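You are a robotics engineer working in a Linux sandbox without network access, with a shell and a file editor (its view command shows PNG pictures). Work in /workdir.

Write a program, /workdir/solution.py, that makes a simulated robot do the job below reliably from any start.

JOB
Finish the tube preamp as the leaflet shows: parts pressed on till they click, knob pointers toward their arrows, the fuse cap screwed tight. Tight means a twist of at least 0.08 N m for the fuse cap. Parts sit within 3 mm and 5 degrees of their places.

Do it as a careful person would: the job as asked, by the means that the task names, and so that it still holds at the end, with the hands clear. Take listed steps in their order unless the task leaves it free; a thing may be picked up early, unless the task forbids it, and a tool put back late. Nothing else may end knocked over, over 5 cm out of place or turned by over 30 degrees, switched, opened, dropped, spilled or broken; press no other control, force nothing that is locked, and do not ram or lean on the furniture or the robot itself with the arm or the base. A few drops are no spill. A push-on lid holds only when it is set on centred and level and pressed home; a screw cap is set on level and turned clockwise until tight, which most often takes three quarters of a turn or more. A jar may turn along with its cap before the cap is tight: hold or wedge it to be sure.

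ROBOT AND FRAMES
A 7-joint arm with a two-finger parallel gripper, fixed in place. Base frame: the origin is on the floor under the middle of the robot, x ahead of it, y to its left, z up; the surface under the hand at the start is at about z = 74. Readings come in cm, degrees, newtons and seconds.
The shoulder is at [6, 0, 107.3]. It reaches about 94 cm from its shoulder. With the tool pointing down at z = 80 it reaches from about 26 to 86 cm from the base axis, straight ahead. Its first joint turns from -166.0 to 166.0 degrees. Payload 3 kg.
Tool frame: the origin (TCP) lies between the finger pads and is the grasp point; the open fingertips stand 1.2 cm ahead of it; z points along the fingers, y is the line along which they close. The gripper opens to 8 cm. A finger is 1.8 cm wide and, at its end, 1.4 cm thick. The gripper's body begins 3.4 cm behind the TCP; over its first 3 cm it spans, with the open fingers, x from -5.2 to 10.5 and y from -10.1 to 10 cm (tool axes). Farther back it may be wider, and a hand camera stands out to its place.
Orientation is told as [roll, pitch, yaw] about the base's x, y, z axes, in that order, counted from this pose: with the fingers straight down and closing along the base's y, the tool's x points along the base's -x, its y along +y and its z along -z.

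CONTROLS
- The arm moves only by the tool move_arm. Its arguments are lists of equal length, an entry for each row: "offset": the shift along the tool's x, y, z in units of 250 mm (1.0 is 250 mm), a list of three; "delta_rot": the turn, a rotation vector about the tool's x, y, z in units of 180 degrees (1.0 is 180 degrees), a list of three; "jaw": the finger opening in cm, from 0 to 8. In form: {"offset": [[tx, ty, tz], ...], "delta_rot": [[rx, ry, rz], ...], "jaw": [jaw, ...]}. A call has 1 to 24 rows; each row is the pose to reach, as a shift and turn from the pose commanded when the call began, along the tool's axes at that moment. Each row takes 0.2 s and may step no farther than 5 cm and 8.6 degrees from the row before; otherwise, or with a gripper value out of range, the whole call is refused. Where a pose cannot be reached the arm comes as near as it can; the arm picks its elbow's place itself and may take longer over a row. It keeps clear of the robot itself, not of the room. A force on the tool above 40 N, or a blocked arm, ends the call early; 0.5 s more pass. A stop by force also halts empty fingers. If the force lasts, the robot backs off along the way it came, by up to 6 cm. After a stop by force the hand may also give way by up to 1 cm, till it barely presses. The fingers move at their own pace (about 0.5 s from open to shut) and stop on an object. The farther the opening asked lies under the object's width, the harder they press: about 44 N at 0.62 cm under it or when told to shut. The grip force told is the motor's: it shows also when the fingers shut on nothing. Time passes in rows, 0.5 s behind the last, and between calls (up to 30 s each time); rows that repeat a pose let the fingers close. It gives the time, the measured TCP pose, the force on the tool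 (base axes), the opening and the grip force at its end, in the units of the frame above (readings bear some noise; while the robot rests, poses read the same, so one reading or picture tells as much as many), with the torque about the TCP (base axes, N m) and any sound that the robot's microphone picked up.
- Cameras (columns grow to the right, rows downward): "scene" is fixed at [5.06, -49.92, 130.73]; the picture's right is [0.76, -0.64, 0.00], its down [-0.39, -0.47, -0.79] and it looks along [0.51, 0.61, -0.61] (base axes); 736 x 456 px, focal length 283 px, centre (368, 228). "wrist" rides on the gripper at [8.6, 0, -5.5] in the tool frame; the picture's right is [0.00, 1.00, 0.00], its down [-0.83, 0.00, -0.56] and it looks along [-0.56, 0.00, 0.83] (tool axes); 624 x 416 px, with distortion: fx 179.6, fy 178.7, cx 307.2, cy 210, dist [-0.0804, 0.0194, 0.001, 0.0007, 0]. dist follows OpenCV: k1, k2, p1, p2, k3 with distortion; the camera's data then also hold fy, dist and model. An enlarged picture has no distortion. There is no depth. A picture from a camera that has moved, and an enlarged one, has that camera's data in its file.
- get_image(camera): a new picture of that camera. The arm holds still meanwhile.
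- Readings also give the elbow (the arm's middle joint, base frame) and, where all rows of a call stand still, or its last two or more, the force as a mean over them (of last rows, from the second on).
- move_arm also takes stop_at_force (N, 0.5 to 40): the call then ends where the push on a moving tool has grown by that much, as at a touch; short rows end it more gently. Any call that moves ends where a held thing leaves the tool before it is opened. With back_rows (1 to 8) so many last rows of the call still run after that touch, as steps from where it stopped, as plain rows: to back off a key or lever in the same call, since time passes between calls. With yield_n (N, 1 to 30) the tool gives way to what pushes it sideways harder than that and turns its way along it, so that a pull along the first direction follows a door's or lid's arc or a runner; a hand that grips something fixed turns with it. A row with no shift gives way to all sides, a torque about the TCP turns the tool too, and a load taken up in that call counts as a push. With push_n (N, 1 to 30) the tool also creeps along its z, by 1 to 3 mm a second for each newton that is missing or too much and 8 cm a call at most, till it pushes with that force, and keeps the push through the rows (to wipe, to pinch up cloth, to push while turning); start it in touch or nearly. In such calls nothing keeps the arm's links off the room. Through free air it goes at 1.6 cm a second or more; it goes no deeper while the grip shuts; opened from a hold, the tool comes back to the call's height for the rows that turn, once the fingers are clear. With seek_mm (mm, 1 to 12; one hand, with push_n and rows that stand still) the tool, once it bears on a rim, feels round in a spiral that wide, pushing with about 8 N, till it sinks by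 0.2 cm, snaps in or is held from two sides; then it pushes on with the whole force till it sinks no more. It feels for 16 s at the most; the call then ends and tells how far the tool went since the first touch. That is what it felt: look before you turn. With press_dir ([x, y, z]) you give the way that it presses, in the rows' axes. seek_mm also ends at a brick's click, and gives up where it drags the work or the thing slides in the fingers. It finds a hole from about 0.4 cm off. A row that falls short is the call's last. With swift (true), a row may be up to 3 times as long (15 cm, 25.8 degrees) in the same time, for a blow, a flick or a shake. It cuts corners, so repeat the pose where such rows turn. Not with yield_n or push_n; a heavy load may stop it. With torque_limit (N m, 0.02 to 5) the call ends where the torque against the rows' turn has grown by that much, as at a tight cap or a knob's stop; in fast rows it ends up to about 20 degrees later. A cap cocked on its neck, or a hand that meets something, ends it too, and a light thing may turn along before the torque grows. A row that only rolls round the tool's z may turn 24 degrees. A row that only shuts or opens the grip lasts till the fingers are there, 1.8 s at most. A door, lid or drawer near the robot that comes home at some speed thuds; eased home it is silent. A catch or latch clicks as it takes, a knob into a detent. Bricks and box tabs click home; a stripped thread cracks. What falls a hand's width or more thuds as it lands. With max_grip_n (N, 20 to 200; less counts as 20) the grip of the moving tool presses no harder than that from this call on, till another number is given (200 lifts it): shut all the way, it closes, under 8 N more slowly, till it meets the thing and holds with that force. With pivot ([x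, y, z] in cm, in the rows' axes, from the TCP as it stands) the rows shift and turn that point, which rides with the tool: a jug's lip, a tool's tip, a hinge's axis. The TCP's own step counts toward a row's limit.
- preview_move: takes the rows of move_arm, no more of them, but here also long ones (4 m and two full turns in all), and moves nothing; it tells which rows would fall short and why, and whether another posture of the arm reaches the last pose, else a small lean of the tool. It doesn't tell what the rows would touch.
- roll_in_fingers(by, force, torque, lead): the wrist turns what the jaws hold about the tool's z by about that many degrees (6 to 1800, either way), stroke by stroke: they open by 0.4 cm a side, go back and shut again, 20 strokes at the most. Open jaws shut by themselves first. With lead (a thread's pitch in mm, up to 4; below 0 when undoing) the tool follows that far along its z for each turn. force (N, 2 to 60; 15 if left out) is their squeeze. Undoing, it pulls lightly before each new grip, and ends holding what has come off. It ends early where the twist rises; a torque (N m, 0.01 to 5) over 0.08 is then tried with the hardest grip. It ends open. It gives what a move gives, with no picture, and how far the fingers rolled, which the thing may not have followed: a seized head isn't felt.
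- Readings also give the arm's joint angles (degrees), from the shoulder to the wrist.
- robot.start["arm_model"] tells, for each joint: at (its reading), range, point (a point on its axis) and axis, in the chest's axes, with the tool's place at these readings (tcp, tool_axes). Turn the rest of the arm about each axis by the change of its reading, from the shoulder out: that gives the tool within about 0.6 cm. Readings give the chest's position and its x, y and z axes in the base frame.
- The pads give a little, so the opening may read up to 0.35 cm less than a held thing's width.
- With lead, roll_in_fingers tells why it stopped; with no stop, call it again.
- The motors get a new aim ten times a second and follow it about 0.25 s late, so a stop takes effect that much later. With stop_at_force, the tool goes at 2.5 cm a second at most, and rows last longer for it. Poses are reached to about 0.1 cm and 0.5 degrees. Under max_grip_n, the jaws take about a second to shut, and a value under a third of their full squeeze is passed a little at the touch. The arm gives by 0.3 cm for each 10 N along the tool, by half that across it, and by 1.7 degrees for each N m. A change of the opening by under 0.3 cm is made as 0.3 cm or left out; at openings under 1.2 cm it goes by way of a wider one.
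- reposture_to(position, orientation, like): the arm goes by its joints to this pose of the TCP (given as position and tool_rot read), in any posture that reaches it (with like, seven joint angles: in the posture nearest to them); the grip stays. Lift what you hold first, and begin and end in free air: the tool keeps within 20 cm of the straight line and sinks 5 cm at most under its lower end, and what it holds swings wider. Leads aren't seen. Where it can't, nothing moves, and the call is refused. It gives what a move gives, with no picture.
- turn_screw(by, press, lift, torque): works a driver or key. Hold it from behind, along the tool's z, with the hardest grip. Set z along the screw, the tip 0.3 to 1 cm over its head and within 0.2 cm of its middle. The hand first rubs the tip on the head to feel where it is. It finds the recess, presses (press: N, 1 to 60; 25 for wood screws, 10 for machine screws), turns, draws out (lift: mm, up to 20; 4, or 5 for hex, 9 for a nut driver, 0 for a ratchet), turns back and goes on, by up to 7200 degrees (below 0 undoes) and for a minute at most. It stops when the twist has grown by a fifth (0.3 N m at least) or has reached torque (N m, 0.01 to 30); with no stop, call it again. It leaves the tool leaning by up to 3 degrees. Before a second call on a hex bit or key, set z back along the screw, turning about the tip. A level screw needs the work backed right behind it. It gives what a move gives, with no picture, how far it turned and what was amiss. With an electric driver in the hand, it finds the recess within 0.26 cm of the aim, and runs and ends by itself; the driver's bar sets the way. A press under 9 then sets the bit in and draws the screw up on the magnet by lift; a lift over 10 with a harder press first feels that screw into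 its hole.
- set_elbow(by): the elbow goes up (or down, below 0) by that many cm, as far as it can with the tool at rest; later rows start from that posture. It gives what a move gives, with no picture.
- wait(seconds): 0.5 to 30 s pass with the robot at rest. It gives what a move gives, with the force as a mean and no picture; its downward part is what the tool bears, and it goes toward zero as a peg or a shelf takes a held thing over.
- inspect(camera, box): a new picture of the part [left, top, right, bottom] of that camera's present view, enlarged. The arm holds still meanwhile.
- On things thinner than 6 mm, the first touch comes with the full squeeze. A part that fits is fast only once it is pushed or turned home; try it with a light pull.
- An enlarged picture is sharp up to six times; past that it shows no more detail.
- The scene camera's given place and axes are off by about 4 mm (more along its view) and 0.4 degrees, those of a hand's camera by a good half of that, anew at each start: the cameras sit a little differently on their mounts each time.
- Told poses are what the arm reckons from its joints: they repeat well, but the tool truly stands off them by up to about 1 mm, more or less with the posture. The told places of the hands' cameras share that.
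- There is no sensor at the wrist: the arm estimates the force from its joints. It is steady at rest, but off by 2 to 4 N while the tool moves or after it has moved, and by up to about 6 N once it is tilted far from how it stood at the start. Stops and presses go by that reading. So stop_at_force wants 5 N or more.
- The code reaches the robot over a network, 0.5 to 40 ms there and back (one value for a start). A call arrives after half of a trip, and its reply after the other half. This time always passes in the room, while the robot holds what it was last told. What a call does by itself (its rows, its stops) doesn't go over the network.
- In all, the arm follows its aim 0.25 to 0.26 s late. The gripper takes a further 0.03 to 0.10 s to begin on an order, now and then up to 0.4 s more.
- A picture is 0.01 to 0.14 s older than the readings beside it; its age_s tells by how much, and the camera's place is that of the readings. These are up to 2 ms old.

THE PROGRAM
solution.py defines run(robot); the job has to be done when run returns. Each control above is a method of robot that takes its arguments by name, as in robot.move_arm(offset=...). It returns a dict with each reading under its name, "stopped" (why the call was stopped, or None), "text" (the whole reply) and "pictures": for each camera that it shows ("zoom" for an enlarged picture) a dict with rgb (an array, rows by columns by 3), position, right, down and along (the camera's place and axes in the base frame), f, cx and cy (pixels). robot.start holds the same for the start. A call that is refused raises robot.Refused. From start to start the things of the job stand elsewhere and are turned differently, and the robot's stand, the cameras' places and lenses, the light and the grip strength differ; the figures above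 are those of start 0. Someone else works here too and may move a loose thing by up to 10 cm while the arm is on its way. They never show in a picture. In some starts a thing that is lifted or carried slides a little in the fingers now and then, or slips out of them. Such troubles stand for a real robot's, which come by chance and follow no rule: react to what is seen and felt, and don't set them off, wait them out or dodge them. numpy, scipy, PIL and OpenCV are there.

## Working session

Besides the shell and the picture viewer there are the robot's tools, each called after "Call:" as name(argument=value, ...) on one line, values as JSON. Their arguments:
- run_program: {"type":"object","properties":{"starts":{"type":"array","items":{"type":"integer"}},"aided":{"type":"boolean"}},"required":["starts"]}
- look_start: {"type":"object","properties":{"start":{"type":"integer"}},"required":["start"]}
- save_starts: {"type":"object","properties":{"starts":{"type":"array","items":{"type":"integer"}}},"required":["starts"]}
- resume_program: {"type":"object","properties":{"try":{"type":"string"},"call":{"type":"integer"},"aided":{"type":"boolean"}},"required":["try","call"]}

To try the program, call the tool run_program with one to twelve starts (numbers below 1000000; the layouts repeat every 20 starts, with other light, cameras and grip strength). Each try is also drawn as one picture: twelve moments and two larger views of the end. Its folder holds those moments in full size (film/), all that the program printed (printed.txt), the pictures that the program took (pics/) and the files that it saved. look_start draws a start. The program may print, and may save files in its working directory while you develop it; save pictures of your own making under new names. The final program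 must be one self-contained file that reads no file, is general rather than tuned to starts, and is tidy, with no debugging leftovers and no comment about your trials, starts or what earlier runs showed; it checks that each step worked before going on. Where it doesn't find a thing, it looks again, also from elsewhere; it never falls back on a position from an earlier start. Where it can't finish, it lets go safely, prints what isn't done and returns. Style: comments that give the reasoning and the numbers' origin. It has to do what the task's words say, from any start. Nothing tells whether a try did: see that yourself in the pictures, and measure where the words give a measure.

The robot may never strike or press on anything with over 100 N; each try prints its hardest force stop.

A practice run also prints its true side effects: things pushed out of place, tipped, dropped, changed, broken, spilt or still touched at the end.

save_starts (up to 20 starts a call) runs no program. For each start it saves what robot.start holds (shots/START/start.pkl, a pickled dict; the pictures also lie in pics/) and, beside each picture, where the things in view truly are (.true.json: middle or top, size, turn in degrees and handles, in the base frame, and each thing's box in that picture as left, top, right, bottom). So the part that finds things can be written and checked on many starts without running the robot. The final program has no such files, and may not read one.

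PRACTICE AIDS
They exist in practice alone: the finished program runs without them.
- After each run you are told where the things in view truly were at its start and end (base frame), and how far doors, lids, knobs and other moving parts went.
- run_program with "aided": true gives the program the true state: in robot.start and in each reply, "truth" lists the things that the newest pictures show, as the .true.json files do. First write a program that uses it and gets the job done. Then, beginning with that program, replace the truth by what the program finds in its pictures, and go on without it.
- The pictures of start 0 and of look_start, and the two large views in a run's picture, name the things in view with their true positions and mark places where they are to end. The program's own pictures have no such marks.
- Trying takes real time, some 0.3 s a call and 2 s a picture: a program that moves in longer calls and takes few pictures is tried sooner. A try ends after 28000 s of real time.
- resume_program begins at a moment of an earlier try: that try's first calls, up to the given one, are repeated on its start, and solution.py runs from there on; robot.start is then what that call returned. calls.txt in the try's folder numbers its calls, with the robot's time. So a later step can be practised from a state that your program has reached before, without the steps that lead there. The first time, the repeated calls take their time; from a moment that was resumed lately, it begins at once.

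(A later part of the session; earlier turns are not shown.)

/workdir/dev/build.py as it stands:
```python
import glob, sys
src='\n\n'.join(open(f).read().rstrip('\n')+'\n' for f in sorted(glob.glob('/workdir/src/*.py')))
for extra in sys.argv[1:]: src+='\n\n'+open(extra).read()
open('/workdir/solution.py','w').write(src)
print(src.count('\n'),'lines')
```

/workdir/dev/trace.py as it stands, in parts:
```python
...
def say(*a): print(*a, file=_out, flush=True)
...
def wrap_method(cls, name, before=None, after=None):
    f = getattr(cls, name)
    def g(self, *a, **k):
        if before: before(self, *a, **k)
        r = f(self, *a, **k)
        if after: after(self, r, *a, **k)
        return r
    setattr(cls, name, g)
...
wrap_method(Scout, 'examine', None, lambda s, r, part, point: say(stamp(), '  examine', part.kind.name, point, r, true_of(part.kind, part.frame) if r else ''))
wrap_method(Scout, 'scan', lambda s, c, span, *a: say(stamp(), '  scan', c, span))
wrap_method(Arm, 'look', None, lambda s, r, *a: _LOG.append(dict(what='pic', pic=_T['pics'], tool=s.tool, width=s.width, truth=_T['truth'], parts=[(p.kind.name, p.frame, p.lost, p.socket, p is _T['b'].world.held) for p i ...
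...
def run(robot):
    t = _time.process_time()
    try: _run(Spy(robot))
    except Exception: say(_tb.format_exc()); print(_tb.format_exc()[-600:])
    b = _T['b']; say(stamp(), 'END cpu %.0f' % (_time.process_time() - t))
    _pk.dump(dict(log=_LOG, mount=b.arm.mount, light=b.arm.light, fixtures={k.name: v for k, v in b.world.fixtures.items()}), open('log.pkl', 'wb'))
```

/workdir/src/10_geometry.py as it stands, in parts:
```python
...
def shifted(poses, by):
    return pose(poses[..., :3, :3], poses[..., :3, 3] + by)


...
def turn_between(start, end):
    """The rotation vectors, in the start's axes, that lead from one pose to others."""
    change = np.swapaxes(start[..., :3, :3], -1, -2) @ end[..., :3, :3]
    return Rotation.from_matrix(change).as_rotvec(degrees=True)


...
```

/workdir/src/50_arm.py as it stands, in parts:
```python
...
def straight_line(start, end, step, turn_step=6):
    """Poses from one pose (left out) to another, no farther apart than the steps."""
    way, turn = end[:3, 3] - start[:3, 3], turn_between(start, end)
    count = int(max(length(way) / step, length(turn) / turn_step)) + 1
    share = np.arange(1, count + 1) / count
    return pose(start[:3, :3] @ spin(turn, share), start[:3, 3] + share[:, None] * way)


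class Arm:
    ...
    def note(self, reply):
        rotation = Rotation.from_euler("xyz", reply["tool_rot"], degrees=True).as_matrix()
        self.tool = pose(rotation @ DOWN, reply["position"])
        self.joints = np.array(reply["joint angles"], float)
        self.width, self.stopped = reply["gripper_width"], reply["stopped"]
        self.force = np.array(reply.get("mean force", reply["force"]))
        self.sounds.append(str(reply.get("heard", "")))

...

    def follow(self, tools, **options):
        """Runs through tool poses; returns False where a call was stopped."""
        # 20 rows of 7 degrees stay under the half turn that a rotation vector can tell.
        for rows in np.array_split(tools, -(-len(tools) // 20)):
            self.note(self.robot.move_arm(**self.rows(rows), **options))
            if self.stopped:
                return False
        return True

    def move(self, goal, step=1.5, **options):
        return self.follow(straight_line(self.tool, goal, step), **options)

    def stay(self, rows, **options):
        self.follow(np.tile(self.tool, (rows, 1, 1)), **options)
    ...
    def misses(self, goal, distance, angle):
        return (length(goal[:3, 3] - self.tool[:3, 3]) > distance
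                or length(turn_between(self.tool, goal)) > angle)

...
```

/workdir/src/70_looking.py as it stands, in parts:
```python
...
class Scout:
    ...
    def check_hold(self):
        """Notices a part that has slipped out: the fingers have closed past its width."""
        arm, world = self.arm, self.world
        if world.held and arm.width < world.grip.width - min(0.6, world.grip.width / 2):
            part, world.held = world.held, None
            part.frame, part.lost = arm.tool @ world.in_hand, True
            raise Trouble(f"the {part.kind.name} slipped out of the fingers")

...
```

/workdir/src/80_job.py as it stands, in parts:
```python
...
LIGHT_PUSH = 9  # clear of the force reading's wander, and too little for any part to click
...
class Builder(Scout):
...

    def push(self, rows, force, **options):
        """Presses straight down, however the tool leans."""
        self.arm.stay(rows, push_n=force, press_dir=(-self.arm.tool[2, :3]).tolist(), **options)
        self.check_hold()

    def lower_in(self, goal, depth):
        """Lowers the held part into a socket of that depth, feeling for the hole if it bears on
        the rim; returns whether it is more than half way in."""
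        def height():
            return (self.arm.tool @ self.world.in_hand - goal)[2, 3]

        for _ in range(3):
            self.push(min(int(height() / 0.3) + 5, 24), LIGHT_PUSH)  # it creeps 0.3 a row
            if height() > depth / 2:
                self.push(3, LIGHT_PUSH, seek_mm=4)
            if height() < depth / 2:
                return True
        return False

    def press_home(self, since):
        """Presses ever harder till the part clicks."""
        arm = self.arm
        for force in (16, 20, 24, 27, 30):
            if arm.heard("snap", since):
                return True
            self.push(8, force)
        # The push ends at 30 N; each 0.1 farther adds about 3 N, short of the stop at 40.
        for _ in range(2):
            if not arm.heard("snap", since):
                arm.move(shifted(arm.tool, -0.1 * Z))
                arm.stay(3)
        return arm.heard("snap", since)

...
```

```bash
cd /workdir && cut -c1-260 runs/022_start22/trace.txt
```

```text
[c29 p8 t36]   scan [62.83 -6.7  74.  ] 14
    standing transformer sure 0.73 shift [-0.05  0.04] 
    standing large tube sure 0.51 shift [-0.02  0.04] 
    standing gain knob sure 0.76 shift [-0.05 -0.03] 
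    standing level knob sure 0.58 shift [-0.05 -0.05] 
    standing fuse cap sure 0.68 shift [-0.02 -0.  ] 
    standing fuse sure 0.61 shift [ 0.   -0.06] 
[c38 p10 t44]   scan [64.05 43.13 74.  ] 25
    standing shield sure 0.68 shift [-0.13 -0.06] 
    standing shield sure 0.68 shift [-0.13 -0.06] 
    standing shield sure 0.68 shift [-0.12 -0.06] 
    pin_down 0.64
[c68 p24 t80]   examine small tube [77.05 44.5  75.98] True true-est [0.03 0.03 0.06] tilt 66/67
    pin_down 0.68
[c77 p26 t90]   examine small tube [59.13 28.05 75.59] True true-est [0.04 0.03 0.04] tilt 90/90
    pin_down 0.59
[c86 p28 t100]   examine small tube [70.18 52.57 75.55] True true-est [ 0.04  0.01 -0.07] tilt 90/90
[c86 p28 t100] TAKE small tube [59.06 27.77 75.06] ends tilt 11 short 0.81 open 7.23 room 0.35
    in hand: width 5.22 mid shift [-0.04  0.08  0.02] foot [-0.03  0.08  0.03] turn [-0.37 -0.06  0.26] | true-est [0.01 0.04 0.03] tilt 90/90
[c98 p30 t118]  SET DOWN lying [32.04 45.74 75.05]
    in hand: width 5.22 mid shift [0.02 0.04 0.01] foot [0.04 0.04 0.03] turn [-0.53  0.21  0.38] | true-est [0.02 0.   0.03] tilt 90/90
     . 106  {'stop_at_force': 7} [34.33, 44.37, 75.78] foot 75.06 F [1.9, -0.9, 0.6] w 5.22 stopped in row 8: the force on the tool changed by as much as was asked; the commanded pos  
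    pin_down 0.68
[c118 p33 t143]   examine small tube [34.1  44.1  75.05] True true-est [-0.01  0.06 -0.08] tilt 90/91
[c118 p33 t143] TAKE small tube [34.11 44.04 75.08] lean 66 tilt 25 short 0.82 open 3.29 room 0.29
    in hand: width 1.96 mid shift [ 0.2  -0.    0.03] foot [ 0.25 -0.02  0.14] turn [0.14 2.51 0.3 ] | true-est [-0.07  0.11 -0.09] tilt 90/90
[c129 p35 t156]  SET DOWN upright [34.07 44.04 74.  ]
    in hand: width 1.96 mid shift [0.16 0.01 0.02] foot [0.22 0.   0.15] turn [0.08 3.17 0.17] | true-est [-0.11 -0.06 -0.1 ] tilt 0/0
     . 136  {'stop_at_force': 7} [34.83, 44.29, 78.13] foot 74.06 F [1.1, 0.0, 1.9] w 1.96 stopped in row 7: the force on the tool changed by as much as was asked; the commanded pos  
[c139 p36 t171] TAKE small tube [70.16 52.89 75.07] ends tilt 33 short 0.82 open 6.92 room 0.24
    in hand: width 5.18 mid shift [-0.15 -0.05  0.08] foot [-0.15 -0.05  0.09] turn [ 0.11 -0.24 -0.05] | true-est [0.01 0.02 0.02] tilt 90/90
[c150 p38 t188]  SET DOWN lying [39.07 37.43 75.05]
    in hand: width 5.18 mid shift [-0.18 -0.07 -0.01] foot [-0.18 -0.07 -0.01] turn [-0.02 -0.51  0.05] | true-est [-0.02  0.02  0.01] tilt 80/90
     . 158  {'stop_at_force': 7} [41.43, 36.11, 76.03] foot 75.39 F [0.0, 0.5, 0.7] w 5.18 stopped in row 4: the force on the tool changed by as much as was asked; the commanded pos  
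    pin_down 0.68
[c170 p41 t211]   examine small tube [41.59 36.57 75.05] True true-est [-0.    0.03  0.04] tilt 90/90
[c170 p41 t211] TAKE small tube [41.5  37.37 75.06] lean 91 tilt 2 short 0.70 open 4.04 room 0.35
    in hand: width 1.96 mid shift [ 0.13  0.03 -0.05] foot [ 0.13  0.04 -0.07] turn [-0.01 -0.41 -0.18] | true-est [-0.07  0.04  0.06] tilt 90/90
[c181 p43 t227]  SET DOWN lying [39.07 37.43 75.05]
    in hand: width 1.96 mid shift [ 0.06  0.02 -0.01] foot [ 0.06  0.03 -0.04] turn [ 0.09 -0.56 -0.16] | true-est [-0.03  0.07  0.04] tilt 89/90
     . 187  {'stop_at_force': 7} [42.66, 36.16, 75.73] foot 75.03 F [0.2, 0.5, 1.0] w 1.96 stopped in row 8: the force on the tool changed by as much as was asked; the commanded pos  
    pin_down 0.56
[c199 p46 t245]   examine small tube [41.6  36.54 75.05] True true-est [-0.04  0.05  0.03] tilt 90/91
[c199 p46 t245] TAKE small tube [41.84 37.35 75.07] lean 66 tilt 25 short 0.81 open 3.90 room 0.29
    in hand: width 2.0 mid shift [0.19 0.03 0.07] foot [0.26 0.04 0.21] turn [-0.04  3.36 -0.05] | true-est [-0.05  0.03 -0.07] tilt 90/90
[c210 p48 t258]  SET DOWN upright [31.55 29.04 74.  ]
    in hand: width 2.0 mid shift [0.14 0.03 0.04] foot [0.26 0.03 0.28] turn [ 0.03  5.67 -0.1 ] | true-est [-0.02 -0.04 -0.  ] tilt 0/0
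     . 217  {'stop_at_force': 7} [31.94, 29.74, 78.07] foot 74.04 F [-0.3, -1.7, 0.7] w 2.0 stopped in row 7: the force on the tool changed by as much as was asked; the commanded pos  
[c220 p49 t273] TAKE small tube [77.07 44.47 75.94] lean 61 tilt 10 short 0.50 open 3.41 room 0.27
    in hand: width 2.0 mid shift [ 0.21 -0.01 -0.3 ] foot [ 0.19 -0.01 -0.34] turn [ 0.01 -0.97  0.01] | true-est [0.03 0.01 0.15] tilt 66/67
[c231 p51 t288]  SET DOWN upright [34.06 36.54 74.  ]
    in hand: width 2.0 mid shift [-0.38  0.04  0.08] foot [-0.39  0.06  0.06] turn [-0.21 -0.59 -0.24] | true-est [0.08 0.03 0.04] tilt 1/0
     . 238  {'stop_at_force': 7} [34.56, 36.37, 78.31] foot 73.95 F [1.1, -0.2, 0.0] w 2.0 stopped in row 7: the force on the tool changed by as much as was asked; the commanded pos  
[c241 p52 t302] TAKE transformer [70.27 -3.86 78.  ] lean 0 tilt 0 short 0.00 open 5.82 room 0.35
    standing transformer sure 0.69 shift [ 0.04 -0.03] true-est [-0.01 -0.01 -0.11] tilt 0/0
    in hand: width 3.37 mid shift [0.03 0.   0.06] foot [-0.06  0.02  0.06] turn [-0.21 -1.62 -0.  ] | true-est [ 0.02 -0.02 -0.01] tilt 0/0
[c253 p54 t319]  INSTALL (-7, 5.3) [60.77  8.39 79.06]
    chassis share 0.67 socket shift [ 0.01  0.   -0.  ]
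    in hand: width 3.37 mid shift [0.03 0.04 0.03] foot [-0.11  0.05  0.03] turn [-0.22 -2.55 -0.01] | true-est [ 0.01  0.01 -0.05] tilt 1/0
     . 266  {'push_n': 9} [60.78, 8.48, 84.46] foot 79.20 F [-0.36, 0.12, 4.83] w 3.37   
     . 267  {'push_n': 16} [60.81, 8.49, 84.45] foot 79.19 F [-2.53, -0.08, 14.21] w 3.37   
     . 268  {'push_n': 20} [60.83, 8.49, 84.44] foot 79.18 F [-4.05, -0.34, 18.54] w 3.37   
     . 269  {'push_n': 24} [60.87, 8.49, 84.43] foot 79.17 F [-5.52, -0.64, 22.86] w 3.37   
     . 270  {'push_n': 27} [60.79, 8.52, 84.32] foot 79.06 F [-8.06, -1.64, 24.85] w 3.37  snap 
[c273 p56 t346] TAKE large tube [ 70.04 -10.45  79.02] lean 0 tilt 0 short 0.00 open 5.58 room 0.35
    standing large tube sure 0.60 shift [ 0.09 -0.02] true-est [-0.03 -0.03 -0.12] tilt 0/0
    in hand: width 2.85 mid shift [-0.11  0.02  0.12] foot [-0.17  0.02  0.12] turn [-0.   -0.78  0.  ] | true-est [ 0.06  0.06 -0.02] tilt 0/0
[c284 p58 t359]  INSTALL (0, 5.3) [54.1  10.53 79.06]
    chassis share 0.81 socket shift [ 0.01  0.01 -0.  ]
    in hand: width 2.85 mid shift [-0.02  0.06  0.04] foot [-0.1   0.06  0.04] turn [-0.04 -1.18  0.  ] | true-est [ 0.02  0.04 -0.01] tilt 0/0
     . 296  {'push_n': 9} [54.17, 10.49, 85.4] foot 79.15 F [-1.97, -2.88, 5.33] w 2.85   
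     . 297  {'push_n': 16} [54.14, 10.41, 85.32] foot 79.07 F [-6.29, -5.0, 14.8] w 2.85  snap 
[c300 p60 t379] TAKE small tube [31.54 29.04 76.65] lean 0 tilt 0 short 0.00 open 4.50 room 0.35
    standing small tube sure 0.55 shift [-0.04 -0.04] true-est [-0.    0.01 -0.05] tilt 0/0
    in hand: width 2.0 mid shift [ 0.11  0.02 -0.11] foot [ 0.1   0.02 -0.11] turn [ 0.09 -0.11  0.  ] | true-est [ 0.03 -0.01  0.05] tilt 0/0
[c312 p62 t399]  INSTALL (-10, 0) [65.24 12.52 79.16]
    chassis share 0.88 socket shift [ 0.02  0.01 -0.  ]
    in hand: width 2.0 mid shift [ 0.03  0.04 -0.08] foot [ 0.05  0.03 -0.08] turn [ 0.15  0.42 -0.  ] | true-est [-0.04  0.05  0.02] tilt 0/0
     . 326  {'push_n': 9} [65.29, 12.55, 82.92] foot 79.25 F [-1.73, -0.84, 5.95] w 2.0   
     . 327  {'push_n': 16} [65.27, 12.52, 82.82] foot 79.15 F [-6.24, -1.93, 15.17] w 2.0  snap 
[c330 p64 t424] TAKE small tube [34.1  36.55 76.65] lean 0 tilt 0 short 0.00 open 3.50 room 0.35
    standing small tube sure 0.59 shift [ 0.08 -0.  ] true-est [-0.08 -0.04 -0.05] tilt 0/0
    in hand: width 2.04 mid shift [ 0.04  0.04 -0.08] foot [ 0.1   0.04 -0.08] turn [ 0.1  1.2 -0. ] | true-est [-0.06 -0.01  0.05] tilt 0/0
[c341 p66 t438]  INSTALL (-4, 0) [59.53 14.36 79.16]
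    chassis share 0.87 socket shift [0.02 0.03 0.  ]
    in hand: width 2.04 mid shift [-0.01  0.05 -0.04] foot [ 0.    0.04 -0.04] turn [0.13 0.33 0.  ] | true-est [-0.04  0.   -0.02] tilt 0/0
     . 354  {'push_n': 9} [59.6, 14.4, 82.97] foot 79.26 F [-2.07, -1.24, 6.38] w 2.04   
     . 355  {'push_n': 16} [59.55, 14.39, 82.87] foot 79.16 F [-6.19, -1.78, 14.79] w 2.04  snap 
[c358 p68 t459] TAKE small tube [34.04 44.03 76.65] lean 0 tilt 0 short 0.00 open 4.50 room 0.35
    standing small tube sure 0.56 shift [-0.16  0.04] true-est [ 0.02 -0.06 -0.05] tilt 0/0
    in hand: width 2.04 mid shift [ 0.17  0.03 -0.06] foot [ 0.17  0.03 -0.06] turn [0.11 0.12 0.  ] | true-est [ 0.01 -0.07 -0.05] tilt 0/0
[c369 p70 t473]  INSTALL (2, 0) [53.82 16.19 79.16]
    chassis share 0.85 socket shift [-0.   -0.04 -0.  ]
    in hand: width 2.04 mid shift [ 0.07  0.06 -0.03] foot [ 0.07  0.06 -0.03] turn [ 0.08  0.05 -0.  ] | true-est [ 0.03 -0.04 -0.04] tilt 0/0
     . 382  {'push_n': 9} [53.85, 16.24, 82.98] foot 79.26 F [-3.13, -2.04, 6.33] w 2.04   
     . 383  {'push_n': 16} [53.8, 16.22, 82.91] foot 79.19 F [-4.97, -3.53, 15.09] w 2.04  snap 
[c386 p72 t493] TAKE shield [70.51 39.78 77.37] lean 0 tilt 0 short 0.00 open 5.04 room 0.35
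    standing shield sure 0.80 shift [-0.04  0.02] true-est [ 0.03 -0.   -0.17] tilt 0/0
    in hand: width 2.63 mid shift [ 0.01 -0.01  0.  ] foot [-0.03 -0.    0.  ] turn [-0.24 -0.86 -0.  ] | true-est [ 0.04 -0.01 -0.07] tilt 0/0
[c397 p74 t508]  INSTALL (-10, 0) [65.24 12.52 78.93]
    chassis share 0.67 socket shift [-0.01  0.02 -0.  ]
    in hand: width 2.63 mid shift [0.05 0.06 0.01] foot [-0.    0.07  0.01] turn [-0.22 -1.01 -0.  ] | true-est [ 0.01  0.02 -0.08] tilt 1/0
     . 408  {'push_n': 9} [65.28, 12.53, 84.61] foot 79.85 F [0.04, 0.0, -1.2] w 2.63   
Traceback (most recent call last):
  File "solution.py", line 1872, in run
    try: _run(Spy(robot))
         ~~~~^^^^^^^^^^^^
  File "solution.py", line 1810, in run
    Builder(robot).work()
    ~~~~~~~~~~~~~~~~~~~^^
  File "solution.py", line 1798, in work
    self.attempt(world.loose(kind), socket)
    ~~~~~~~~~~~~^^^^^^^^^^^^^^^^^^^^^^^^^^^
  File "solution.py", line 1802, in attempt
    self.advance(parts, socket)
    ~~~~~~~~~~~~^^^^^^^^^^^^^^^
  File "solution.py", line 1783, in advance
    return self.install(move.part, move.socket, move.goal)
           ~~~~~~~~~~~~^^^^^^^^^^^^^^^^^^^^^^^^^^^^^^^^^^^
  File "solution.py", line 1840, in g
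    r = f(self, *a, **k)
  File "solution.py", line 1717, in install
    if not self.lower_in(goal, kind.rim - kind.home):
           ~~~~~~~~~~~~~^^^^^^^^^^^^^^^^^^^^^^^^^^^^
  File "solution.py", line 1740, in lower_in
    self.push(min(int(height() / 0.3) + 5, 24), LIGHT_PUSH)  # it creeps 0.3 a row
    ~~~~~~~~~^^^^^^^^^^^^^^^^^^^^^^^^^^^^^^^^^^^^^^^^^^^^^^
  File "solution.py", line 1730, in push
    self.arm.stay(rows, push_n=force, press_dir=(-self.arm.tool[2, :3]).tolist(), **options)
    ~~~~~~~~~~~~~^^^^^^^^^^^^^^^^^^^^^^^^^^^^^^^^^^^^^^^^^^^^^^^^^^^^^^^^^^^^^^^^^^^^^^^^^^^
  File "solution.py", line 983, in stay
    self.follow(np.tile(self.tool, (rows, 1, 1)), **options)
    ~~~~~~~~~~~^^^^^^^^^^^^^^^^^^^^^^^^^^^^^^^^^^^^^^^^^^^^^
  File "solution.py", line 974, in follow
    self.note(self.robot.move_arm(**self.rows(rows), **options))
              ~~~~~~~~~~~~~~~~~~~^^^^^^^^^^^^^^^^^^^^^^^^^^^^^^
  File "solution.py", line 1829, in call
    r = getattr(s.r, name)(**kw); _T['n'] += 1; _T['t'] = r.get('time_s', _T['t']); _T['last'] = r
Refused: row 1 steps farther than a row can; nothing moved

[c408 p76 t520] END cpu 35
```

View /workdir/runs/022_start22/film.png

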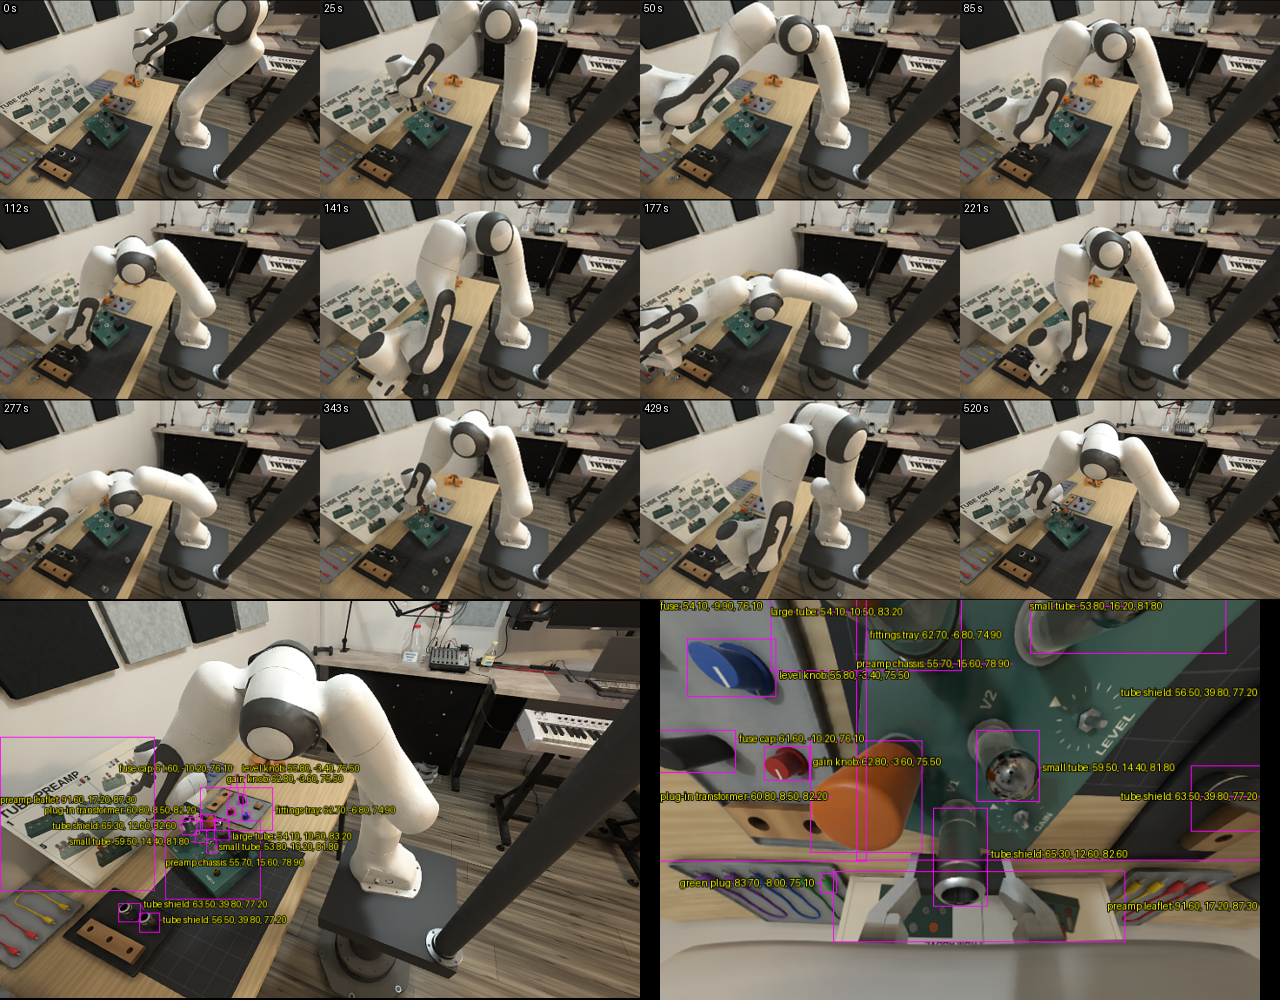

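```bash
cd /workdir && sed -n '264,275p;325,331p;405,412p' runs/022_start22/calls.txt | cut -c1-330; ls runs/022_start22
```

```text
264 329.2 s move_arm
265 329.9 s move_arm
266 332.4 s move_arm
267 334.6 s move_arm
268 336.7 s move_arm
269 338.8 s move_arm
270 340.9 s move_arm
271 343.1 s move_arm
272 344.6 s move_arm
273 346.0 s move_arm
274 348.2 s move_arm
275 348.9 s move_arm
325 414.8 s move_arm
326 417.0 s move_arm
327 419.1 s move_arm
328 421.3 s move_arm
329 422.8 s move_arm
330 424.1 s move_arm
331 427.1 s move_arm
405 515.6 s move_arm
406 516.3 s move_arm
407 517.0 s move_arm
408 520.0 s move_arm
calls.txt
film
film.png
log.pkl
pics
printed.txt
solution.py
trace.txt
```

```bash
cd /workdir && python3 - <<'EOF'
f='/workdir/src/80_job.py'; s=open(f).read()
s=s.replace("self.push(min(int(height() / 0.3) + 5, 24), LIGHT_PUSH)  # it creeps 0.3 a row","self.push(min(int(height() / 0.35) + 5, 20), LIGHT_PUSH)  # it creeps 0.35 a row")
open(f,'w').write(s)
f='/workdir/dev/trace.py'; s=open(f).read()
s=s.replace("say(_tb.format_exc()); print(_tb.format_exc()[-600:])","say('\\n'.join(l for l in _tb.format_exc().split('\\n') if '^^' not in l and '~~' not in l)[-900:]); print(_tb.format_exc()[-150:])")
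open(f,'w').write(s)
EOF
python3 dev/build.py dev/trace.py
```

```text
1875 lines
```

Call:
run_program(starts=[27,23], aided=true)

```text
start 27: the program ran to its end; ended at 909 s after 597 calls; force stops 0; side effects: none; picture: runs/023_start27/film.png
truly, at the start (base frame, cm): preamp chassis middle [66.3, 17.9, 78.9], turned -1.0 degrees; fuse middle [54.4, -10.1, 76.1], turned -91.0 degrees; small tube middle [56.5, 46.5, 77.8], turned -90.0 degrees; small tube middle [75.7, 37.3, 76.0], turned 101.0 degrees; small tube middle [65.5, 57.9, 75.1], turned 101.0 degrees; tube shield middle [56.5, 39.8, 77.2], turned -90.0 degrees; tube shield middle [63.5, 39.8, 77.2], turned -90.0 degrees; tube shield middle [70.5, 39.8, 77.2], turned -90.0 degrees; large tube middle [70.4, -10.4, 78.9], turned -91.0 degrees; plug-in transformer middle [70.6, -3.8, 77.9], turned -91.0 degrees; gain knob middle [63.1, -3.7, 75.5], turned -91.0 degrees; level knob middle [56.1, -3.6, 75.5], turned -91.0 degrees; fuse cap middle [61.9, -10.3, 76.1], turned -91.0 degrees; tube tray middle [64.0, 43.0, 74.9], turned -90.0 degrees
truly, at the end (base frame, cm): preamp chassis middle [66.3, 17.9, 78.9], turned -1.0 degrees; small tube middle [68.3, 17.9, 81.8], turned -176.0 degrees; small tube middle [62.3, 18.0, 81.8], turned -144.0 degrees; tube shield middle [62.3, 18.0, 81.7], turned 120.0 degrees; tube shield middle [68.3, 17.9, 81.7], turned 60.0 degrees; tube shield middle [56.3, 18.1, 81.7], turned 0.0 degrees; large tube middle [66.4, 23.3, 83.2], turned 155.0 degrees; plug-in transformer middle [59.4, 23.2, 82.2], turned 155.0 degrees; gain knob middle [57.7, 13.0, 80.0], turned -2.0 degrees; level knob middle [65.7, 12.9, 80.0], turned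 -3.0 degrees; fuse cap middle [75.7, 13.7, 80.9], turned 76.0 degrees; fittings tray middle [63.0, -6.9, 74.9], turned -91.0 degrees; preamp leaflet middle [92.3, 18.7, 87.3], turned -92.0 degrees; green plug middle [83.6, -8.0, 75.1], turned -90.0 degrees; green plug middle [83.6, -12.0, 75.1], turned -90.0 degrees; tube tray middle [64.0, 43.0, 74.9], turned -90.0 degrees
the fingers did not get hold of the level knob

start 23: the program ran to its end; ended at 460 s after 340 calls; force stops 0; side effects: pa tube0 is still touched; picture: runs/023_start23/film.png
truly, at the start (base frame, cm): preamp chassis middle [55.7, 9.7, 78.9], turned -95.0 degrees; small tube middle [72.5, 28.9, 75.5], turned 170.0 degrees; small tube middle [63.5, 36.5, 77.8], turned -90.0 degrees; small tube middle [76.4, 23.2, 75.1], turned -101.0 degrees; tube shield middle [56.5, 29.8, 77.2], turned -90.0 degrees; tube shield middle [63.5, 29.8, 77.2], turned -90.0 degrees; tube shield middle [70.3, 29.8, 77.2], turned -89.0 degrees; large tube middle [71.6, -19.9, 78.9], turned -92.0 degrees; plug-in transformer middle [71.8, -13.3, 77.9], turned -92.0 degrees; gain knob middle [64.3, -13.1, 75.5], turned -92.0 degrees; level knob middle [57.3, -12.9, 75.5], turned -92.0 degrees; fuse cap middle [63.1, -19.6, 76.1], turned -92.0 degrees; fittings tray middle [64.2, -16.3, 74.9], turned -92.0 degrees
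truly, at the end (base frame, cm): preamp chassis middle [55.7, 9.7, 78.9], turned -95.0 degrees; fuse middle [55.6, -19.4, 76.1], turned -92.0 degrees; small tube middle [31.9, 1.4, 84.1], turned 145.0 degrees; small tube middle [63.5, 36.5, 77.8], turned -90.0 degrees; small tube middle [39.0, 33.8, 76.6], turned -34.0 degrees; tube shield middle [56.5, 29.8, 77.2], turned -90.0 degrees; tube shield middle [63.5, 29.8, 77.2], turned -90.0 degrees; tube shield middle [39.0, 23.8, 76.7], turned 111.0 degrees; large tube middle [61.1, 9.2, 83.2], turned 61.0 degrees; plug-in transformer middle [61.5, 16.2, 82.2], turned 60.0 degrees; gain knob middle [64.3, -13.1, 75.5], turned -92.0 degrees; level knob middle [57.3, -12.9, 75.5], turned -92.0 degrees; fuse cap middle [63.1, -19.6, 76.1], turned -92.0 degrees; fittings tray middle [64.2, -16.3, 74.9], turned -92.0 degrees
^
Refused: row 1 steps farther than a row can; nothing moved
```

```bash
cd /workdir; awk '/TAKE shield/{f=1} f' runs/023_start27/trace.txt | cut -c1-330 | grep -v "chassis share"; echo; tail -22 runs/023_start23/trace.txt | cut -c1-220
```

```text
[c350 p67 t490] TAKE shield [70.49 39.81 77.36] lean 0 tilt 0 short 0.00 open 5.04 room 0.35
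    standing shield sure 0.76 shift [-0.01 -0.03] true-est [ 0.02  0.02 -0.17] tilt 0/0
    in hand: width 2.62 mid shift [ 0.04 -0.01 -0.03] foot [ 0.    0.   -0.03] turn [-0.15 -0.8  -0.  ] | true-est [ 0.03  0.02 -0.17] tilt 0/0
[c362 p69 t505]  INSTALL (-10, 0) [56.29 18.03 78.93]
    in hand: width 2.62 mid shift [ 0.01 -0.02  0.01] foot [-0.04 -0.02  0.01] turn [ 0.   -0.93  0.  ] | true-est [ 0.05  0.07 -0.07] tilt 0/0
     . 373  {'push_n': 9} [56.34, 17.97, 83.78] foot 79.04 F [-1.09, -2.13, 1.96] w 2.62   
     . 374  {'push_n': 16} [56.28, 17.97, 83.67] foot 78.93 F [-6.63, -2.77, 15.4] w 2.62  snap 
[c377 p71 t526] TAKE shield [56.49 39.78 77.36] lean 0 tilt 0 short 0.00 open 5.04 room 0.35
    standing shield sure 0.77 shift [0.02 0.04] true-est [-0.01 -0.02 -0.16] tilt 0/0
    in hand: width 2.62 mid shift [ 0.09 -0.02 -0.02] foot [ 0.06 -0.01 -0.02] turn [-0.2  -0.55 -0.  ] | true-est [ 0.07  0.02 -0.07] tilt 0/0
[c388 p73 t541]  INSTALL (-4, 0) [62.29 17.95 78.93]
    in hand: width 2.62 mid shift [ 0.03 -0.04 -0.02] foot [-0.01 -0.03 -0.02] turn [-0.25 -0.78 -0.  ] | true-est [-0.02 -0.02 -0.12] tilt 0/0
     . 402  {'push_n': 9} [62.35, 17.94, 83.77] foot 79.04 F [-0.89, -1.88, 2.18] w 2.62   
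     . 403  {'push_n': 16} [62.28, 17.96, 83.64] foot 78.91 F [-6.49, -3.88, 15.11] w 2.62  snap 
[c406 p75 t565] TAKE shield [63.49 39.8  77.36] lean 0 tilt 0 short 0.00 open 5.04 room 0.35
    standing shield sure 0.80 shift [ 0.01 -0.02] true-est [ 0.    0.02 -0.16] tilt 0/0
    in hand: width 2.62 mid shift [ 0.08 -0.02 -0.02] foot [ 0.04 -0.02 -0.02] turn [-0.09 -0.71 -0.  ] | true-est [-0.01 -0.01 -0.07] tilt 0/0
[c418 p77 t580]  INSTALL (2, 0) [68.29 17.88 78.93]
    in hand: width 2.62 mid shift [ 0.05 -0.03 -0.02] foot [ 0.   -0.03 -0.02] turn [ 0.04 -0.92  0.  ] | true-est [ 0.03 -0.05 -0.11] tilt 0/0
     . 431  {'push_n': 9} [68.35, 17.83, 83.72] foot 79.00 F [-0.61, -2.06, 2.07] w 2.62   
     . 432  {'push_n': 16} [68.39, 17.86, 83.7] foot 78.98 F [-4.43, -3.99, 15.58] w 2.62   
     . 433  {'push_n': 20} [68.31, 17.84, 83.6] foot 78.88 F [-6.76, -3.49, 18.95] w 2.62  snap 
[c436 p79 t607] TAKE fuse [ 54.44 -10.13  76.1 ] lean 0 tilt 0 short 0.00 open 3.00 room 0.35
    standing fuse sure 0.70 shift [-0.05  0.05] true-est [ 0.01 -0.02  0.01] tilt 0/0
    in hand: width 0.49 mid shift [0.01 0.01 0.06] foot [0.14 0.01 0.05] turn [-0.    4.82 -0.  ] | true-est [ 0.05 -0.04  0.01] tilt 1/0
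[c448 p81 t626]  INSTALL (9.5, -4) [75.73 13.78 78.8 ]
    in hand: width 0.49 mid shift [-0.15 -0.04  0.12] foot [-0.09 -0.04  0.12] turn [-0.    2.05 -0.  ] | true-est [-0.03  0.02  0.01] tilt 0/0
     . 462  {'push_n': 9} [75.8, 13.79, 82.1] foot 78.76 F [-0.44, -1.41, 4.03] w 0.49   
[c465 p83 t650] TAKE fuse cap [ 61.93 -10.25  76.07] lean 0 tilt 0 short 0.00 open 4.62 room 0.35
    standing fuse cap sure 0.48 shift [-0.03  0.05] true-est [ 0.   -0.11  0.03] tilt 0/0
    in hand: width 2.17 mid shift [ 0.04  0.01 -0.02] foot [-0.03  0.01 -0.02] turn [-0.07 -2.41 -0.  ] | true-est [ 0.09 -0.11  0.03] tilt 0/0
[c477 p85 t669]  INSTALL (9.5, -4) [75.73 13.78 79.7 ]
    in hand: width 2.17 mid shift [ 0.01 -0.03 -0.08] foot [-0.01 -0.03 -0.08] turn [ 0.   -0.72  0.  ] | true-est [0.07 0.05 0.02] tilt 0/0
     . 488  {'push_n': 9} [75.79, 13.72, 83.2] foot 80.57 F [-1.62, -2.43, 5.51] w 2.17   
     . 489  {'push_n': 9, 'seek_mm': 4} [75.71, 13.64, 82.19] foot 79.56 F [-1.38, -2.48, 7.32] w 2.19 stopped in row 3: it sank and bears again, or is held from two sides; the commanded pose i  
     . 490 roll_in_fingers {'by': 700, 'force': 20, 'torque': 0.12, 'lead': 1.2} [75.72, 13.71, 82.11] foot 79.48 F [0.42, -2.0, -0.84] w 3.51   .5, 47.3, -12.7, 86.8, 12.1, 47.0, 74.5]|elbow: [33.29, 8.8, 122.81]|chest position: [0.01, 0.0, 107.3]|chest axes: [[1.0, 0.0, 0.0], [0.0, 1.0, 0.0], [0.0, 0.0, 1.0]]|fingers rolled: 7
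     . 491 roll_in_fingers {'by': 700, 'force': 20, 'torque': 0.12, 'lead': 1.2} [75.68, 13.77, 81.97] foot 79.34 F [0.75, -2.75, -0.85] w 3.52 the twist at the wrist rose to the torque asked for   123.1]|chest position: [0.01, 0.0, 107.3]|chest axes: [[1.0, 0.0, 0.0], [0.0, 1.0, 0.0], [0.0, 0.0, 1.0]]|fingers rolled: 352.0|stro
[c494 p87 t778] TAKE gain knob [63.05 -3.67 75.49] lean 0 tilt 0 short 0.00 open 3.60 room 0.28
    standing gain knob sure 0.81 shift [ 0.   -0.02] true-est [ 0.05 -0.    0.02] tilt 0/0 yaw -91.0/-92.6
    in hand: width 2.02 mid shift [-0.07 -0.01  0.04] foot [-0.08 -0.01  0.04] turn [ 0.03 -0.69  2.79] | true-est [ 0.04 -0.04  0.02] tilt 0/0 yaw -91.0/-89.6
[c505 p89 t792]  INSTALL (-8.5, -5) [57.72 13.01 79.  ]
    in hand: width 2.02 mid shift [-0.07 -0.02  0.06] foot [-0.08 -0.02  0.06] turn [-0.01 -0.78  2.85] | true-est [ 0.02 -0.01 -0.04] tilt 0/0 yaw -2.0/-0.5
     . 518  {'push_n': 9} [57.73, 13.03, 80.97] foot 79.10 F [-1.74, -1.42, 5.03] w 2.02   
     . 519  {'push_n': 16} [57.73, 13.04, 80.94] foot 79.07 F [-5.3, -1.1, 15.46] w 2.02   
     . 520  {'push_n': 20} [57.69, 13.04, 80.87] foot 79.00 F [-7.73, -1.63, 19.51] w 2.02  snap 
[c523 p91 t815] TAKE level knob [56.05 -3.56 75.48] lean 0 tilt 0 short 0.00 open 3.60 room 0.28
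    standing level knob sure 0.79 shift [-0.02  0.01] true-est [ 0.08 -0.06  0.02] tilt 0/0 yaw -91.0/-91.2
[c533 p92 t830] TROUBLE the fingers did not get hold of the level knob
    pin_down 0.00
[c542 p94 t836]   examine level knob [56.02 -3.54 75.48] False 
[c542 p94 t836]   scan [56.02 -3.54 75.48] 14
    pin_down 0.60
    standing level knob sure 0.67 shift [ 0.01 -0.01] 
[c565 p99 t864]   examine level knob [ 60.6  -11.5   75.48] True true-est [ 0.01 -0.1   0.04] tilt 0/0 yaw -79.0/-77.9
[c565 p99 t864] TAKE level knob [ 60.59 -11.5   75.46] lean 0 tilt 0 short 0.00 open 3.60 room 0.27
    standing level knob sure 0.80 shift [ 0.   -0.03] true-est [ 0.01 -0.07  0.04] tilt 0/0 yaw -79.0/-75.3
    in hand: width 1.99 mid shift [-0.09 -0.01  0.06] foot [-0.09 -0.01  0.06] turn [ 0.08 -0.26 -6.1 ] | true-est [-0.   -0.06  0.04] tilt 0/0 yaw -79.0/-77.6
[c576 p101 t879]  INSTALL (-0.5, -5) [65.72 12.91 79.  ]
    in hand: width 1.99 mid shift [-0.01 -0.01 -0.03] foot [ 0.02 -0.01 -0.03] turn [ 0.05  1.46 -2.53] | true-est [-0.03 -0.05  0.04] tilt 0/0 yaw -2.0/-0.5
     . 589  {'push_n': 9} [65.7, 12.9, 81.0] foot 79.06 F [-2.16, -2.62, 5.31] w 1.99   
     . 590  {'push_n': 16} [65.7, 12.9, 80.99] foot 79.05 F [-6.09, -3.74, 15.03] w 1.99   
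     . 591  {'push_n': 20} [65.7, 12.91, 80.98] foot 79.04 F [-8.12, -4.31, 19.73] w 1.99   
     . 592  {'push_n': 24} [65.71, 12.91, 80.97] foot 79.03 F [-9.71, -4.8, 23.58] w 1.99   
     . 593  {'push_n': 27} [65.72, 12.9, 80.95] foot 79.01 F [-10.08, -3.87, 26.64] w 1.99   
     . 594  {'push_n': 30} [65.72, 12.94, 80.94] foot 79.00 F [-11.85, -4.46, 29.5] w 1.99  snap 
[c597 p103 t909] END cpu 38

)
  File "solution.py", line 1802, in attempt
    self.advance(parts, socket)
  File "solution.py", line 1783, in advance
    return self.install(move.part, move.socket, move.goal)
  File "solution.py", line 1840, in g
    r = f(self, *a, **k)
  File "solution.py", line 1710, in install
    self.travel(self.holding_at(shifted(goal, max(entry + 1.5, 6) * Z)))
  File "solution.py", line 1415, in travel
    arm.follow(across)
  File "solution.py", line 974, in follow
    self.note(self.robot.move_arm(**self.rows(rows), **options))
  File "solution.py", line 1829, in call
    r = getattr(s.r, name)(**kw); _T['n'] += 1; _T['t'] = r.get('time_s', _T['t']); _T['last'] = r
Refused: row 1 steps farther than a row can; nothing moved

[c339 p64 t460] END cpu 40
```

```bash
cd /workdir
python3 - <<'EOF'
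f='/workdir/src/50_arm.py'; s=open(f).read()
a=s.index('    def follow(self'); b=s.index('    def move(self')
s=s[:a]+'''    def follow(self, tools, **options):
        """Runs through tool poses; returns False where a call was stopped or fell short."""
        # 20 rows of 7 degrees stay under the half turn that a rotation vector can tell.
        for rows in np.array_split(tools, -(-len(tools) // 20)):
            lead_in = straight_line(self.tool, rows[0], 4.5, 8)
            if len(lead_in) > 3:
                return False
            self.note(self.robot.move_arm(**self.rows(np.vstack([lead_in, rows[1:]])), **options))
            if self.stopped:
                return False
        return True

'''+s[b:]
open(f,'w').write(s)
f='/workdir/src/80_job.py'; s=open(f).read()
a=s.index('    def push(self'); b=s.index('    def lower_in(self')
s=s[:a]+'''    def push(self, rows, force, relief=0.0, **options):
        """Presses straight down, however the tool leans, with its aim shifted by `relief`."""
        arm = self.arm
        arm.follow(np.tile(shifted(arm.tool, relief), (rows, 1, 1)), push_n=force,
                   press_dir=(-arm.tool[2, :3]).tolist(), **options)
        self.check_hold()

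'''+s[b:]
s=s.replace('''            self.push(8, force)
''','''            # Under load the arm strays sideways, which jams the part; it gives 0.015 for each N.
            self.push(8, force, 0.015 * arm.force * (1, 1, 0))
''')
open(f,'w').write(s)
f='/workdir/dev/trace.py'; s=open(f).read()
s=s.replace("wrap_method(Scout, 'scan'","wrap_method(Arm, 'follow', None, lambda s, r, tools, **k: say('     ! follow short', s.stopped, s.joints, 'miss', tools[-1, :3, 3] - s.tool[:3, 3], turn_between(s.tool, tools[-1])) if not k and s.misses(tools[-1], .5, 2) else None)\nwrap_method(Scout, 'scan'")
open(f,'w').write(s)
EOF
python3 dev/build.py dev/trace.py
```

```text
1882 lines
```

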